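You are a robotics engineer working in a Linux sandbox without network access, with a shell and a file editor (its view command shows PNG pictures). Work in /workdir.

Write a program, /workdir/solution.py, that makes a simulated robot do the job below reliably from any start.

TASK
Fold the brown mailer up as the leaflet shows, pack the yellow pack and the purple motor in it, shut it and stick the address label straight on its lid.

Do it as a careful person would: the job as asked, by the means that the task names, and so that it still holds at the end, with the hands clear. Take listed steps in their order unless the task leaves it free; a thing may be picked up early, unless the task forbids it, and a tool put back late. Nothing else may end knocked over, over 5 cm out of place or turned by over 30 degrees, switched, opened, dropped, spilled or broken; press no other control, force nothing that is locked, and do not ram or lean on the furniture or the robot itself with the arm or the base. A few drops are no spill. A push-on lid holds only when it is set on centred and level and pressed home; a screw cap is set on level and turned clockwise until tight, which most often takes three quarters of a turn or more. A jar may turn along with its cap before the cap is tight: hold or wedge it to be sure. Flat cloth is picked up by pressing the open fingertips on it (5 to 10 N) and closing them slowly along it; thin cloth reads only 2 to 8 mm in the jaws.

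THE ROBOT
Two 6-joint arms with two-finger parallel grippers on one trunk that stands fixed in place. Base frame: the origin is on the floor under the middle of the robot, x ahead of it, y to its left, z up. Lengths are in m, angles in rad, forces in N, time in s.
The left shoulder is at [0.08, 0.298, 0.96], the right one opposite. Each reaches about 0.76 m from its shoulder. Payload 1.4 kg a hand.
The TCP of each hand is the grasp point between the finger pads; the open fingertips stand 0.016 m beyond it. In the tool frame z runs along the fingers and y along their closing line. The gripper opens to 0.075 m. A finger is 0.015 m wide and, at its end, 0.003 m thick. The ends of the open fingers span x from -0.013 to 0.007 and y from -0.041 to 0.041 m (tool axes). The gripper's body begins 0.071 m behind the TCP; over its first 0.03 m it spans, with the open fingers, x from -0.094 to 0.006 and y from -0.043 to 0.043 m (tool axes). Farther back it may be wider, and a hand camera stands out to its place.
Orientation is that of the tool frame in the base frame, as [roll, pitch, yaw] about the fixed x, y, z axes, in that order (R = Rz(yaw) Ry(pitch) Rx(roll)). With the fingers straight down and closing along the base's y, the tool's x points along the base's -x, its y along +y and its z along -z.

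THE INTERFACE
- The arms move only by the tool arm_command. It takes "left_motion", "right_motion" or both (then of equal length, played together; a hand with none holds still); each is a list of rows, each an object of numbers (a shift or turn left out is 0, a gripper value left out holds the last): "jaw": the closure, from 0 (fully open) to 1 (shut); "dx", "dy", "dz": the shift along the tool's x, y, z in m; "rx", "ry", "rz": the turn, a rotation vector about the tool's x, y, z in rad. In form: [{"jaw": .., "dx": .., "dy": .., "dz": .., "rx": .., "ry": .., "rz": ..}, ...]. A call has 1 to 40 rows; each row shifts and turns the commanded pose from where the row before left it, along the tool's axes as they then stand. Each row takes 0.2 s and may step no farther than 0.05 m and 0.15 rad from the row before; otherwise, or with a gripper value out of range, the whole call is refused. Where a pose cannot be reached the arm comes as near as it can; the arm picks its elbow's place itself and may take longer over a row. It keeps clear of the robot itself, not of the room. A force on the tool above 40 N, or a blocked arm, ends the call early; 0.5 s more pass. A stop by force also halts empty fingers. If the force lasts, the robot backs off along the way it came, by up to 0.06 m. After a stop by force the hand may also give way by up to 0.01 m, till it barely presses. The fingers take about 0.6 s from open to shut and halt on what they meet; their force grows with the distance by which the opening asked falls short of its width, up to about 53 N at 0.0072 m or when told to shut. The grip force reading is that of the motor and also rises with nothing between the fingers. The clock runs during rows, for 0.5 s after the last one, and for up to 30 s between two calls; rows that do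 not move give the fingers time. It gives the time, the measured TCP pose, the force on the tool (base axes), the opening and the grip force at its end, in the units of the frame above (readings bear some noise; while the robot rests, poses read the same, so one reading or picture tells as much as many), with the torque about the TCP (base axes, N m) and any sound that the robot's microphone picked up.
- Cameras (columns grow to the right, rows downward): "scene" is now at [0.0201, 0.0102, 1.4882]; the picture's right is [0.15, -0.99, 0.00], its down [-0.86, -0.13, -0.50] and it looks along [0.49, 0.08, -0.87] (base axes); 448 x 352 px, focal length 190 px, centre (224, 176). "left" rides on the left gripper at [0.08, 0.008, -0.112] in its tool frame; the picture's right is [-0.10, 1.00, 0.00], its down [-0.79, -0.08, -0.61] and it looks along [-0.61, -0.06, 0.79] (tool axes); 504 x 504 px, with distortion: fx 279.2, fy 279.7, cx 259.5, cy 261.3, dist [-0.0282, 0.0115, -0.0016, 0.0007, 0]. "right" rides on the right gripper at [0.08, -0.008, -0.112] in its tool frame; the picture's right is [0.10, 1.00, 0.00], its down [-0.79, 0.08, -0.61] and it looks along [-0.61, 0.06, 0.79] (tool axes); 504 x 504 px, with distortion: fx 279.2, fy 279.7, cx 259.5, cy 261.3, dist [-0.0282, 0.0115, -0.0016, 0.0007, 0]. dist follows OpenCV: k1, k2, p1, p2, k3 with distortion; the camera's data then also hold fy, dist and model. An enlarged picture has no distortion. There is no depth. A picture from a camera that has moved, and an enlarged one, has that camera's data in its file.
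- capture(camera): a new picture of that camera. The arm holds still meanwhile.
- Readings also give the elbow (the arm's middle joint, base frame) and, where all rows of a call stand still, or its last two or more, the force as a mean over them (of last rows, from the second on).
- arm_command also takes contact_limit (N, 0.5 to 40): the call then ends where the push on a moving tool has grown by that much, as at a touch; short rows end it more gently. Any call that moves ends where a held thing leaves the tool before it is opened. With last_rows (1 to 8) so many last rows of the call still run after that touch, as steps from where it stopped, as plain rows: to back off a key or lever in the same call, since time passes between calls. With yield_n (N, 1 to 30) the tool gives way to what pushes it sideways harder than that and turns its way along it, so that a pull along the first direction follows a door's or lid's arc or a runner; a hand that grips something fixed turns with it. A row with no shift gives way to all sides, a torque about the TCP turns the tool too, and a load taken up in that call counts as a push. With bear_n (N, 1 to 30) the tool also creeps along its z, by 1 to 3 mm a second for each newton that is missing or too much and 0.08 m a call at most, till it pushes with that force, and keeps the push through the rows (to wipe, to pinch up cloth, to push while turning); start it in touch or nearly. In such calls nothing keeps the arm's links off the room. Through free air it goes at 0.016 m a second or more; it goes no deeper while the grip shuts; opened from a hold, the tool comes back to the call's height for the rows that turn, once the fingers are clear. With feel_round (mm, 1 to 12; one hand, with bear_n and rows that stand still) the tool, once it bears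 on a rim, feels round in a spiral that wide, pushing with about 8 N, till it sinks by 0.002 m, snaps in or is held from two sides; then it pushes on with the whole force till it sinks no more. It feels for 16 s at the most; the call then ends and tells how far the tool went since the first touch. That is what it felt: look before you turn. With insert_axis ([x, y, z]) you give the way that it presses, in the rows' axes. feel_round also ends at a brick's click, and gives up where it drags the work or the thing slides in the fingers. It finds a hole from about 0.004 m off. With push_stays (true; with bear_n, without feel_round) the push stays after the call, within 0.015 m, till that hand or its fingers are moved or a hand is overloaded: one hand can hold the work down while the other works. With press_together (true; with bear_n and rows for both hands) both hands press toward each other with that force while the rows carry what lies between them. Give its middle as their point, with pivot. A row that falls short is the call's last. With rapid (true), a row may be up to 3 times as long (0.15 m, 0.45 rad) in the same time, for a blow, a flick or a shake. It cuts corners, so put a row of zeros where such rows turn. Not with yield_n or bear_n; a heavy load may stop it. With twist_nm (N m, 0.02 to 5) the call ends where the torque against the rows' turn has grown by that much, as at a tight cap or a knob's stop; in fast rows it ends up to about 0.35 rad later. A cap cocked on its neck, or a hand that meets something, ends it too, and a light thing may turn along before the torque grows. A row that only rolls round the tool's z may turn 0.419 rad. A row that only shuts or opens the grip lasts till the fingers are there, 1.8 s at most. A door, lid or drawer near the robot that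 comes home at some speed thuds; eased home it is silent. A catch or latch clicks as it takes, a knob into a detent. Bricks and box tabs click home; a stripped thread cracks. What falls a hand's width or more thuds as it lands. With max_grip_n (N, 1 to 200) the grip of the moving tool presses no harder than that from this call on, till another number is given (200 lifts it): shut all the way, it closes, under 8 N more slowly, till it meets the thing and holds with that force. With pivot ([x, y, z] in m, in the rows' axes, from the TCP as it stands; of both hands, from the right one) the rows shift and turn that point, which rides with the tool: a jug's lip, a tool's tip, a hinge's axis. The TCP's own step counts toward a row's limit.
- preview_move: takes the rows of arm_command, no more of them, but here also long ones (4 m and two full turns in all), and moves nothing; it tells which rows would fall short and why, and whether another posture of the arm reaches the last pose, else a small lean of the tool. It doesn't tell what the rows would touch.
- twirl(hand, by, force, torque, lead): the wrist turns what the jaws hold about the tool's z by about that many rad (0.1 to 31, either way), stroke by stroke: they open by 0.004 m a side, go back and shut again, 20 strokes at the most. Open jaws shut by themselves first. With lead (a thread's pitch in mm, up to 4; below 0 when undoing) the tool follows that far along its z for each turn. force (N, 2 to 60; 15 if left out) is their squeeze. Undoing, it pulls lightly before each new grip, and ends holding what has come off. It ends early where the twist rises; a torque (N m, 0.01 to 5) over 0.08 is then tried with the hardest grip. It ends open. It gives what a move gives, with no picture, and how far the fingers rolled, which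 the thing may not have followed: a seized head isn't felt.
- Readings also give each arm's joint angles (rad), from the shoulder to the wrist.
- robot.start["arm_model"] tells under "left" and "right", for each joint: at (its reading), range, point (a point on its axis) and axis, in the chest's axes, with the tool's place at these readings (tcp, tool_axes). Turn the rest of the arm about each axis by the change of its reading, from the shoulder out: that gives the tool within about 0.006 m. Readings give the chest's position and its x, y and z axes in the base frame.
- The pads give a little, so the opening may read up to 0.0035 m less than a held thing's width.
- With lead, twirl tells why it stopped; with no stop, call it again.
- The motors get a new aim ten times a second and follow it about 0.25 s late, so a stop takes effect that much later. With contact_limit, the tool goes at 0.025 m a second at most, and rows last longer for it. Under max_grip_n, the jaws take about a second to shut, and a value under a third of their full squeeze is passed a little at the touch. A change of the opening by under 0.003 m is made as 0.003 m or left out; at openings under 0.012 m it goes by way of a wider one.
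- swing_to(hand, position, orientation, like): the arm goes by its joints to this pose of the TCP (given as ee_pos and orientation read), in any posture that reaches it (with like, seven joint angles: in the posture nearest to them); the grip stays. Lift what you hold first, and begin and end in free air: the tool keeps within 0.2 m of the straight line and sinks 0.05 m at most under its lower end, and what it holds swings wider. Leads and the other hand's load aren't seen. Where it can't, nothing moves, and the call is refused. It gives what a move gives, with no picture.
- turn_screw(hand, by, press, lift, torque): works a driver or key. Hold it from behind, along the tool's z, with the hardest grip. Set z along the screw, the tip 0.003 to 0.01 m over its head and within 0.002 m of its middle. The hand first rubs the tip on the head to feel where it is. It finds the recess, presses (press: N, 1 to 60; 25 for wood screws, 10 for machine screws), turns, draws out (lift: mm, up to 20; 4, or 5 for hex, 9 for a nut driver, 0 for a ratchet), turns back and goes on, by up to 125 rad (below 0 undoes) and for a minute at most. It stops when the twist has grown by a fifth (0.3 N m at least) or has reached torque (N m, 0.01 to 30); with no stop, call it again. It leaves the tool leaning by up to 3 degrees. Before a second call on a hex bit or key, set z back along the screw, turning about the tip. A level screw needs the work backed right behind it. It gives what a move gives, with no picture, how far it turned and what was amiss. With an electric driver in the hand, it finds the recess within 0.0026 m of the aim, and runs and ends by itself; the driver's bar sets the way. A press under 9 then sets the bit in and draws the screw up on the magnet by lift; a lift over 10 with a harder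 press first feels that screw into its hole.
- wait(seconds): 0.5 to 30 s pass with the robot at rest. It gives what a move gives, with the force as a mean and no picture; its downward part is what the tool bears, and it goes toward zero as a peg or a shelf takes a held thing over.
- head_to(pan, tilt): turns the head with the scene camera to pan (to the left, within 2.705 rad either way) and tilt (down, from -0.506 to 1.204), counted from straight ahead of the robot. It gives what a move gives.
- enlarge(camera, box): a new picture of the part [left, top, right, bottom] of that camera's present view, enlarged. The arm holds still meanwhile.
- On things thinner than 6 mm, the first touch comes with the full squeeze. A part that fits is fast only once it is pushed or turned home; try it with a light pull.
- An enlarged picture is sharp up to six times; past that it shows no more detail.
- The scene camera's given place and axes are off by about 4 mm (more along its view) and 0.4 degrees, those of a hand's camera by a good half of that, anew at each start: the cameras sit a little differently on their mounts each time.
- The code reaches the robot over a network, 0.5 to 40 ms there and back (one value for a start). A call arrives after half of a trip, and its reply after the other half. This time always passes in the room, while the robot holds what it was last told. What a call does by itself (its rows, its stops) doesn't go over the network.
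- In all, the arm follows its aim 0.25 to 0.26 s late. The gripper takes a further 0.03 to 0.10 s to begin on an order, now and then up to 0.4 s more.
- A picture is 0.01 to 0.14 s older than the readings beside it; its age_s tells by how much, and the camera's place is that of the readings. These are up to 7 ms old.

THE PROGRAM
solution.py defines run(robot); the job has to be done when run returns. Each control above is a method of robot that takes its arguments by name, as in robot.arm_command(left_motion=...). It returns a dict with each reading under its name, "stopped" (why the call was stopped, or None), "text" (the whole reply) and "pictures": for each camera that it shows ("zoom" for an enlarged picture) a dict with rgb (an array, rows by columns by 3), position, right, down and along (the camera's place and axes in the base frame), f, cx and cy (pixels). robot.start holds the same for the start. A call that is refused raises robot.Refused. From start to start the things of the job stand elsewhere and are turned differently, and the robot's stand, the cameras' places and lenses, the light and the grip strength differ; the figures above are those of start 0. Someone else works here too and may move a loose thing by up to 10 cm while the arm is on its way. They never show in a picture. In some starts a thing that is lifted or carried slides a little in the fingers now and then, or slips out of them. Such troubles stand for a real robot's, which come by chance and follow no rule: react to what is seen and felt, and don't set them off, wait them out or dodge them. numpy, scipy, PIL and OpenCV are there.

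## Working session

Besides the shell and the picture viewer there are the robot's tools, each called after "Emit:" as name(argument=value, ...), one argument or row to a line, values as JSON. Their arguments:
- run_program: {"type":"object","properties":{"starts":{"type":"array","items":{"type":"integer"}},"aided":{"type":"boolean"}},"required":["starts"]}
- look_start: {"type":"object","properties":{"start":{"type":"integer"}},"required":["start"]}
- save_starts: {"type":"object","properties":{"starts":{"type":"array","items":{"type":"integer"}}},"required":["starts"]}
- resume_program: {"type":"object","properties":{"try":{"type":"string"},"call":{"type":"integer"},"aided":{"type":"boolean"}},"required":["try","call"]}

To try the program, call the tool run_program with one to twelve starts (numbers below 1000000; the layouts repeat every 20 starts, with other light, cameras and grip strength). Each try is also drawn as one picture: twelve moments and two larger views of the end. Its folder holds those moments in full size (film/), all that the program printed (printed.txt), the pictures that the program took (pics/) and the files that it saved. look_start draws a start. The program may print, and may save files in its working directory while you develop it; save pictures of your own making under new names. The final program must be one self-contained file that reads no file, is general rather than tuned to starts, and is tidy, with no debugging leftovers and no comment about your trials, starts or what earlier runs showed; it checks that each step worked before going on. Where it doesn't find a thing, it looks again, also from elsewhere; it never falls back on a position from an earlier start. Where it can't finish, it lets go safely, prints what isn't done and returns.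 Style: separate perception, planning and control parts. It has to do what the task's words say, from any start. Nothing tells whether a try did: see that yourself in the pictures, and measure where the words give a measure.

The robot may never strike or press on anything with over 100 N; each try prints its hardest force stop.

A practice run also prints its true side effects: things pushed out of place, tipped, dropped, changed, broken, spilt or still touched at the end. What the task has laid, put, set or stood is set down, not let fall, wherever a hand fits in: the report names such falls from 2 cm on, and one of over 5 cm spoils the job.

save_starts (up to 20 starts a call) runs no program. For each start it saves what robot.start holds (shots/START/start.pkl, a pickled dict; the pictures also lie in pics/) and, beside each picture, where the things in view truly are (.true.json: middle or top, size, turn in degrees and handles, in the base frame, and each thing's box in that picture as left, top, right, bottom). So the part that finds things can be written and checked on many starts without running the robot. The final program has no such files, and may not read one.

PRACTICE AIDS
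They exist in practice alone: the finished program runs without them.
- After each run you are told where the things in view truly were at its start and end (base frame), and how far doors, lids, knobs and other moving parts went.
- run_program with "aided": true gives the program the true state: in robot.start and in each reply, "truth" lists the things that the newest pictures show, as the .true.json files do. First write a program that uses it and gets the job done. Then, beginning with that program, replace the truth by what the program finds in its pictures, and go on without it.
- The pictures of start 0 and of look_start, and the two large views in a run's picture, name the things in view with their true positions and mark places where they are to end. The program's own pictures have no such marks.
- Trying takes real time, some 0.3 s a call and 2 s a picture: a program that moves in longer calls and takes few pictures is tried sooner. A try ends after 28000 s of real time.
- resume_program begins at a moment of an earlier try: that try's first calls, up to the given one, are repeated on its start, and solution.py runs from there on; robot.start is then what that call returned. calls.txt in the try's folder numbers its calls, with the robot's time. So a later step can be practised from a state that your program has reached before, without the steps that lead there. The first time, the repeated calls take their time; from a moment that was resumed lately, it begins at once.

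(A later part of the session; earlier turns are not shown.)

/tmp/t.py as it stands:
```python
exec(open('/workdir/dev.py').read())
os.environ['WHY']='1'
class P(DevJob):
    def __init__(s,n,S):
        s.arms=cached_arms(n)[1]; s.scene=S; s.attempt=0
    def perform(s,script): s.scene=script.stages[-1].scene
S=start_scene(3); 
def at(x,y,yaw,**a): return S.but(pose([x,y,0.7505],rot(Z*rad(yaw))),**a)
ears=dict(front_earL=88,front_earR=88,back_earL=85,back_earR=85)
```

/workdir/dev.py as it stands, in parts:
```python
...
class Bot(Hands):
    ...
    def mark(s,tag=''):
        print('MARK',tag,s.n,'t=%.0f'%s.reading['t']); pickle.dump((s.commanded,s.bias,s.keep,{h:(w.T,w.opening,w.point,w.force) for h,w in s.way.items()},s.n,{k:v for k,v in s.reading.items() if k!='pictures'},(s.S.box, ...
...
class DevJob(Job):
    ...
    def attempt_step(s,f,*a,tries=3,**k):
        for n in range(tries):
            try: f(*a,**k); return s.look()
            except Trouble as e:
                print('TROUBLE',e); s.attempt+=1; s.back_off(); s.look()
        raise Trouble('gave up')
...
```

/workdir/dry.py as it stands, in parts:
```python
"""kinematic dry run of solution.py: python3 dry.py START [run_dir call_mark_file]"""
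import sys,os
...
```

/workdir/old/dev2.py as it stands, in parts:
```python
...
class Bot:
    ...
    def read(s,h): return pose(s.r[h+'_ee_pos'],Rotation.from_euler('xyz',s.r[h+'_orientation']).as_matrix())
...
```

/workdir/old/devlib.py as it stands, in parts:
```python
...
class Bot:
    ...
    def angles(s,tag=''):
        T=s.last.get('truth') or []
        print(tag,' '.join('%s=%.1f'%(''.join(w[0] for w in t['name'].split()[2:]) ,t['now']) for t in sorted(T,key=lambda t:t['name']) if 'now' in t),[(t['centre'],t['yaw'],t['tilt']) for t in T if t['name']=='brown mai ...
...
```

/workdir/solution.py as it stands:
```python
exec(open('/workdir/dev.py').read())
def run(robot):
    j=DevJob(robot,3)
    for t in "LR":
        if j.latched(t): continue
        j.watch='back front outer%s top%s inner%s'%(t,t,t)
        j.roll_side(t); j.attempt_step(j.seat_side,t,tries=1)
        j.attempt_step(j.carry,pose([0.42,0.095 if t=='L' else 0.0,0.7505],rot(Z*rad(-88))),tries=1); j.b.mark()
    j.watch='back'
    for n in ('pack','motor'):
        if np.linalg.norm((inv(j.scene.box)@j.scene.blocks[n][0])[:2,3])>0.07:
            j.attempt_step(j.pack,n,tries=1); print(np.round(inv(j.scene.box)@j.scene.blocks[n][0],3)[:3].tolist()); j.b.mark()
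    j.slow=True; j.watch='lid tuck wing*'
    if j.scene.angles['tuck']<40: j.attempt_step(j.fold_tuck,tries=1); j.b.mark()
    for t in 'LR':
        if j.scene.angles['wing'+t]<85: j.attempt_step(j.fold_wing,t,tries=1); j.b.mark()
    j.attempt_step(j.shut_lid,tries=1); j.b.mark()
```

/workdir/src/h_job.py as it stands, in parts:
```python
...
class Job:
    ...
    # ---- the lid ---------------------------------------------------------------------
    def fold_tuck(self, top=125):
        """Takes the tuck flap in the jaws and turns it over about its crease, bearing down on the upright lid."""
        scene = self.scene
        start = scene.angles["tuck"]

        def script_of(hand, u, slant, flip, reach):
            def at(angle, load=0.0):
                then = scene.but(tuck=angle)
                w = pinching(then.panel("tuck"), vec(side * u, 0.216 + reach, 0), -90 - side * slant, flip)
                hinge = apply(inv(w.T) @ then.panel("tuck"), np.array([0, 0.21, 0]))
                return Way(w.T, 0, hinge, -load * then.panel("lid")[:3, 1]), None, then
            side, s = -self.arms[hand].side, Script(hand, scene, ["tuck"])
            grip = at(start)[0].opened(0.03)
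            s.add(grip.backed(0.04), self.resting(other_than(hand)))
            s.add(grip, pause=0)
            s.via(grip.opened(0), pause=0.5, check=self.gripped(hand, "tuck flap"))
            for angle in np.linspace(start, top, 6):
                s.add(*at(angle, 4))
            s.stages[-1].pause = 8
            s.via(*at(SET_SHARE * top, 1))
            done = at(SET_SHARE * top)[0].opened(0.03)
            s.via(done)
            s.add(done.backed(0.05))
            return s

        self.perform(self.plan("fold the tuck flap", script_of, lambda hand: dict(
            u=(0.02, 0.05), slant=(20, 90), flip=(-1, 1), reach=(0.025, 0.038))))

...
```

```bash
cd /workdir && sed -i 's/def fold_tuck(self, top=125)/def fold_tuck(self, top=92)/; s/u=(0.02, 0.05), slant=(20, 90)/u=(0, 0.04), slant=(0, 60)/' src/h_job.py && python3 - <<'E'
s=open('solution.py').read()
a="    if j.scene.angles['tuck']<40: j.attempt_step(j.fold_tuck,tries=1); j.b.mark()\n"
s=s.replace(a,'').replace("    j.attempt_step(j.shut_lid",a+"    j.attempt_step(j.shut_lid")
open('solution.py','w').write(s)
E
M=$(ls -t /tmp/dry/mark_3_4* | head -1) && WHY=1 python3 dry.py 3 $M > /tmp/o.txt 2>&1; grep "^route\|GUARD" /tmp/o.txt; cut -c1-230 /tmp/o.txt | sed 's/| [rl] sl0.2.*q\[.*//' | head -90
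```

```text
/tmp/dry/mark_3_456.60.pkl 456.6
plan fold the wingL left hold_u=0.0494 hold_skew=23.1 hold_flip=-0.616 heading=20.7 tilt=44.8 roll=-45.6 last_heading=48.8 last_tilt=58.8 last_roll=-47.2 turn_at=67.2 v=0.15 room 17 cost 2 4.0s
    0 l sl0.57/0.57 all86 fl146 tr222 tuck86 | r sl0.52/0.52 all64 fl100 tr155 tuck64 arms 122/128
    1 l sl0.57/0.57 all86 fl146 tr222 tuck86 | r sl0.63/0.63 all24 fl59 tr148 topR24 arms 122/113
    4 l sl0.61/0.61 all26 fl103 tr219 wingL26 | r sl0.63/0.69 all18 fl60 tr127 front18 arms 96/91
    5 l sl0.61/0.58 all18 fl105 tr175 wingL18 | r sl0.63/0.69 all18 fl60 tr127 front18 arms 93/97
    6 l sl0.57/0.58 all24 fl104 tr144 wingL24 | r sl0.63/0.69 all18 fl60 tr127 front18 arms 87/87
    7 l sl0.45/0.45 all34 fl107 tr123 wingL34 | r sl0.63/0.69 all18 fl60 tr127 front18 arms 80/70
    8 l sl0.36/0.36 all38 fl111 tr110 wingL38 | r sl0.63/0.69 all18 fl60 tr127 front18 arms 71/62
    9 l sl0.33/0.34 all41 fl113 tr107 wingL41 | r sl0.63/0.69 all18 fl60 tr127 front18 arms 50/41
    10 l sl0.36/0.37 all31 fl110 tr116 topL31 | r sl0.63/0.69 all18 fl60 tr127 front18 arms 31/40
    11 l sl0.42/0.44 all17 fl108 tr128 lid17 | r sl0.63/0.69 all18 fl60 tr127 front18 arms 22/39
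    16 l sl0.20/0.20 all122 fl152 tr114 tuck125 q[ 0.1  0.   2.5 -0.3  1.   1.1] | r sl0.63/0.69 all18 fl60 tr127 front18 arms 85/94
MARK  231 t=477
plan fold the wingR right hold_u=0.0512 hold_skew=-27.4 hold_flip=0.504 heading=148 tilt=41.2 roll=-160 last_heading=130 last_tilt=46 last_roll=-159 turn_at=61.3 v=0.15 room 14 cost 5 4.4s
    0 r sl0.66/0.66 all45 fl145 tr277 feeder45 | l sl0.46/0.46 all27 fl99 tr146 wingL27 arms 130/126
    1 r sl0.66/0.66 all45 fl145 tr277 feeder45 | l sl0.59/0.59 all14 fl59 tr142 wingL14 arms 106/105
    4 r sl0.58/0.58 all21 fl100 tr275 wingR21 | l sl0.59/0.64 all15 fl59 tr118 wingL15 arms 84/73
    5 r sl0.59/0.60 all18 fl104 tr217 wingR18 | l sl0.59/0.64 all15 fl59 tr118 wingL15 arms 94/82
    6 r sl0.55/0.55 all21 fl103 tr187 wingR21 | l sl0.59/0.64 all15 fl59 tr118 wingL15 arms 87/74
    7 r sl0.49/0.49 all35 fl104 tr172 wingR35 | l sl0.59/0.64 all15 fl59 tr118 wingL15 arms 72/71
    8 r sl0.46/0.46 all38 fl108 tr168 wingR38 | l sl0.59/0.64 all15 fl59 tr118 wingL15 arms 54/54
    9 r sl0.42/0.41 all35 fl111 tr169 wingR35 | l sl0.59/0.64 all15 fl59 tr118 wingL15 arms 39/59
    10 r sl0.39/0.38 all29 fl112 tr175 wingR29 | l sl0.59/0.64 all15 fl59 tr118 wingL15 arms 27/45
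    11 r sl0.38/0.38 all20 fl110 tr184 tuck20 | l sl0.59/0.64 all15 fl59 tr118 wingL15 arms 21/29
    16 r sl0.19/0.19 all55 fl157 tr170 feeder55 q[0.2 0.  2.4 0.  1.1 1.5] | l sl0.59/0.64 all15 fl59 tr118 wingL15 arms 81/81
MARK  249 t=498
plan fold the tuck flap right u=0.04 slant=60 flip=-0.832 reach=0.0261 room 7 cost 7 7.0s
    0 r sl0.21/0.21 all79 fl170 tr277 feeder79 | l sl0.18/0.18 all42 fl194 tr133 outerL201 q[-0.1  0.   2.   1.1  1.6 -0.1] arms 277/277
    1 r sl0.18/0.18 all47 fl150 tr271 tuck47 q[0.2 0.7 1.5 0.7 0.5 1.9] | l sl0.18/0.18 all42 fl194 tr133 outerL201 q[-0.1  0.   2.   1.1  1.6 -0.1] arms 241/238
    3 r sl0.18/0.18 all17 fl150 tr262 tuck17 q[0.2 0.7 1.6 0.7 0.6 1.9] | l sl0.18/0.18 all42 fl194 tr133 outerL201 q[-0.1  0.   2.   1.1  1.6 -0.1] arms 241/247
    4 r sl0.19/0.20 all17 fl141 tr257 tuck17 q[0.2 0.6 1.8 0.3 0.7 1.9] | l sl0.18/0.18 all42 fl194 tr133 outerL201 q[-0.1  0.   2.   1.1  1.6 -0.1] arms 241/256
    5 r sl0.23/0.24 all17 fl130 tr218 tuck17 | l sl0.18/0.18 all42 fl194 tr133 outerL201 q[-0.1  0.   2.   1.1  1.6 -0.1] arms 243/263
    6 r sl0.30/0.31 all17 fl122 tr174 tuck17 | l sl0.18/0.18 all42 fl194 tr133 outerL201 q[-0.1  0.   2.   1.1  1.6 -0.1] arms 240/262
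    7 r sl0.38/0.40 all17 fl119 tr137 tuck17 | l sl0.18/0.18 all42 fl194 tr133 outerL201 q[-0.1  0.   2.   1.1  1.6 -0.1] arms 240/237
    8 r sl0.04/0.12 all13 fl116 tr114 wingR13 q[ 0.2  0.8  2.3 -1.4  0.7  1.6] | l sl0.18/0.18 all42 fl194 tr133 outerL201 q[-0.1  0.   2.   1.1  1.6 -0.1] arms 239/243
    11 r sl0.27/0.27 all44 fl140 tr194 feeder44 | l sl0.18/0.18 all42 fl194 tr133 outerL201 q[-0.1  0.   2.   1.1  1.6 -0.1] arms 274/273
MARK  263 t=516
plan shut the lid left u=3.35e-07 across=18.9 flip=0.377 first_lean=15 last_lean=17.3 room 18 cost 5 6.0s
    0 l sl0.17/0.17 all99 fl246 tr297 tuck99 q[ 0.7  0.8  0.7  1.2  1.5 -0.9] 
    1 l sl0.45/0.45 all26 fl211 tr273 tuck26 
    2 l sl0.70/0.73 all35 fl175 tr222 tuck35 
    3 l sl0.67/0.69 all27 fl154 tr201 lid27 
    4 l sl0.64/0.66 all35 fl140 tr182 lid35 
    5 l sl0.63/0.65 all39 fl124 tr167 lid39 
    6 l sl0.64/0.66 all33 fl109 tr157 lid33 
    7 l sl0.66/0.68 all34 fl95 tr150 lid34 
    8 l sl0.63/0.65 all43 fl86 tr121 lid43 
    9 l sl0.60/0.63 all43 fl79 tr98 lid43 
    10 l sl0.60/0.66 all41 fl68 tr66 lid41 
MARK  278 t=536
dry ok t=536
```

Emit:
resume_program(
  try="062_start3",
  call=123,
  aided=true,
)

```text
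start 3: the program ran to its end; ended at 666 s after 158 calls; force stops 0; side effects: none; picture: runs/066_start3/film.png
truly, at the start (base frame, m): brown mailer middle [0.415, -0.01, 0.75], turned -90.0 degrees; yellow pack middle [0.58, 0.354, 0.762], turned -41.0 degrees; brown mailer inside top [0.419, -0.01, 0.752], turned -90.0 degrees; purple motor middle [0.569, 0.187, 0.767], turned 68.0 degrees; address label middle [0.418, -0.325, 0.824], turned -90.0 degrees; brown mailer left inner wall middle [0.415, 0.177, 0.75], turned to -0.0 degrees (shut 90.0, open 0.0); brown mailer left wall top middle [0.415, 0.142, 0.75], turned to -0.0 degrees (shut 90.0, open 0.0); brown mailer right front ear middle [0.332, -0.113, 0.75], turned to -0.0 degrees (shut 90.0, open 0.0); brown mailer left front ear middle [0.332, 0.093, 0.75], turned to -0.0 degrees (shut 90.0, open 0.0); brown mailer left outer wall middle [0.415, 0.106, 0.75], turned to -0.0 degrees (shut 90.0, open 0.0); brown mailer right wall top middle [0.415, -0.162, 0.75], turned to -0.0 degrees (shut 90.0, open 0.0); brown mailer right outer wall middle [0.415, -0.126, 0.75], turned to 0.0 degrees (shut 90.0, open 0.0); brown mailer right inner wall middle [0.415, -0.197, 0.75], turned to -0.0 degrees (shut 90.0, open 0.0); brown mailer front wall middle [0.331, -0.01, 0.75], turned to 0.0 degrees (shut 90.0, open 0.0); brown mailer left back ear middle [0.498, 0.093, 0.75], turned to 0.0 degrees (shut 90.0, open 0.0); brown mailer right back ear middle [0.498, -0.113, 0.75], turned to 0.0 degrees (shut 90.0, open 0.0)
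truly, at the end (base frame, m): brown mailer middle [0.415, 0.006, 0.75], turned -92.0 degrees; yellow pack middle [0.419, -0.032, 0.765], turned -1.0 degrees; brown mailer inside top [0.419, 0.006, 0.752], turned -92.0 degrees; purple motor middle [0.418, 0.035, 0.77], turned -106.0 degrees; address label middle [0.418, -0.325, 0.824], turned -90.0 degrees; label feeder middle [0.461, -0.325, 0.786], turned -90.0 degrees; brown mailer left wall top middle [0.42, 0.138, 0.797], turned to 49.6 degrees (shut 90.0, open 0.0); brown mailer left inner wall middle [0.419, 0.11, 0.814], turned to 62.4 degrees (shut 90.0, open 0.0); brown mailer left outer wall middle [0.419, 0.114, 0.772], turned to 41.1 degrees (shut 90.0, open 0.0); brown mailer left lid wing middle [0.418, 0.074, 0.834], turned to 99.7 degrees (shut 90.0, open 0.0); brown mailer left front ear middle [0.389, 0.088, 0.782], turned to 88.4 degrees (shut 90.0, open 0.0); brown mailer right wall top middle [0.411, -0.074, 0.816], turned to 82.3 degrees (shut 90.0, open 0.0); brown mailer right lid wing middle [0.413, -0.061, 0.834], turned to 101.4 degrees (shut 90.0, open 0.0); brown mailer right outer wall middle [0.411, -0.078, 0.783], turned to 89.6 degrees (shut 90.0, open 0.0); brown mailer right inner wall middle [0.412, -0.07, 0.785], turned to 97.0 degrees (shut 90.0, open 0.0); brown mailer left back ear middle [0.447, 0.085, 0.782], turned to 88.4 degrees (shut 90.0, open 0.0)
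truly, parts that move: brown mailer left inner wall turns from 90 (shut) to 0 (open) degrees: -0 at the start, -0 to 110.8 on the way, 62.4 at the end; brown mailer left wall top turns from 90 (shut) to 0 (open) degrees: -0 at the start, -0.3 to 97.3 on the way, 49.6 at the end; brown mailer right front ear turns from 90 (shut) to 0 (open) degrees: -0 at the start, -1.1 to 167.7 on the way, 89.5 at the end; brown mailer left front ear turns from 90 (shut) to 0 (open) degrees: -0 at the start, -1.1 to 163.7 on the way, 88.4 at the end; brown mailer left outer wall turns from 90 (shut) to 0 (open) degrees: -0 at the start, -0 to 90.4 on the way, 41.1 at the end; brown mailer right wall top turns from 90 (shut) to 0 (open) degrees: -0 at the start, -0 to 95.9 on the way, 82.3 at the end; brown mailer right outer wall turns from 90 (shut) to 0 (open) degrees: 0 at the start, 0 to 90.4 on the way, 89.6 at the end; brown mailer right inner wall turns from 90 (shut) to 0 (open) degrees: -0 at the start, -0 to 112 on the way, 97 at the end
, -1] F[0, 1, 0] r err[1, 0, 2] F[2, 1, 6]
4 o20/2 lid=1 tuck=14 wingL=100 wingR=102 | 414 1 -89.0 t0 l err[2, 0, -1] F[1, 0, 0] r err[1, -4, 3] F[1, 2, 6]
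5 o20/2 lid=2 tuck=35 wingL=100 wingR=102 | 414 1 -89.0 t2 l err[2, 0, -1] F[0, -1, 0] r err[1, -1, 2] F[0, 0, 6]
6 o20/2 lid=2 tuck=53 wingL=100 wingR=102 | 413 1 -88.0 t2 l err[2, 0, -1] F[1, 0, -1] r err[0, -3, 1] F[3, -2, 7]
7 o20/2 lid=2 tuck=70 wingL=100 wingR=102 | 413 1 -88.0 t2 l err[2, 0, -1] F[0, 1, -1] r err[1, -5, 1] F[0, -2, 6]
8 o20/2 lid=2 tuck=89 wingL=100 wingR=102 | 414 0 -88.0 t1 l err[2, 0, -1] F[-1, 0, 0] r err[0, -6, 0] F[1, -1, 5]
11 o20/30 lid=-1 tuck=52 wingL=100 wingR=102 | 413 1 -89.0 t0 l err[2, 0, -1] F[1, 0, -1] r err[1, 2, -3] F[0, 0, 0]
look t=636 back=89 beL=88 beR=89 front=89 feL=88 feR=90 innerL=63 innerR=97 outerL=43 outerR=90 topL=50 topR=82 tuck=52 wingL=100 wingR=102 | 413 1 -89.0 t0
MARK  266 t=636
plan shut the lid left u=-1.08e-06 across=15.8 flip=0.333 first_lean=15 last_lean=17.9 room 18 cost 5 7.3s
1 o60/20 lid=0 tuck=54 wingL=100 wingR=102 | 413 1 -89.0 t0 l err[-1, 0, -2] F[-1, -2, -1] r err[1, -1, 1] F[0, 0, -1]
2 o42/20 lid=15 tuck=96 wingL=100 wingR=102 | 413 1 -89.0 t0 l err[-1, -4, -1] F[2, 2, 6] r err[1, -1, 1] F[0, 0, -1]
3 o39/20 lid=36 tuck=106 wingL=100 wingR=102 | 413 1 -89.0 t0 l err[-2, -15, -6] F[2, -1, 5] r err[1, -1, 1] F[1, 0, -1]
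4 o39/20 lid=52 tuck=98 wingL=100 wingR=102 | 413 1 -89.0 t0 l err[-2, -18, -12] F[1, -1, 2] r err[1, -1, 1] F[0, 0, -1]
5 o42/20 lid=56 tuck=95 wingL=100 wingR=102 | 413 1 -89.0 t0 l err[-4, -16, -8] F[1, -2, 4] r err[1, -1, 1] F[-1, 0, 0]
6 o48/20 lid=65 tuck=88 wingL=100 wingR=102 | 413 1 -89.0 t0 l err[-4, -16, -6] F[0, -2, 4] r err[1, -1, 1] F[0, 0, 0]
7 o54/20 lid=76 tuck=77 wingL=100 wingR=102 | 414 1 -89.0 t0 l err[-4, -17, -6] F[1, -2, 4] r err[1, -1, 1] F[0, -1, -1]
8 o75/20 lid=76 tuck=68 wingL=100 wingR=102 | 414 1 -89.0 t0 l err[-2, -3, -9] F[1, 1, 1] r err[1, -1, 1] F[0, -1, 0]
9 o75/20 lid=76 tuck=63 wingL=100 wingR=102 | 414 1 -89.0 t0 l err[0, 8, 1] F[2, 4, 4] r err[1, -1, 1] F[0, 0, 0]
10 o75/20 lid=76 tuck=67 wingL=100 wingR=102 | 414 1 -89.0 t0 l err[1, 17, 10] F[0, 4, 9] r err[1, -1, 1] F[0, 1, -1]
12 o75/20 lid=47 tuck=57 wingL=100 wingR=102 | 414 1 -89.0 t0 l err[-2, 0, -5] F[0, 0, -1] r err[1, -1, 1] F[0, -1, 0]
look t=666 back=91 beL=88 beR=90 front=89 feL=88 feR=90 innerL=62 innerR=97 lid=43 outerL=41 outerR=90 topL=50 topR=82 tuck=57 wingL=100 wingR=101 | 415 6 -92.0 t0
MARK  281 t=666
```

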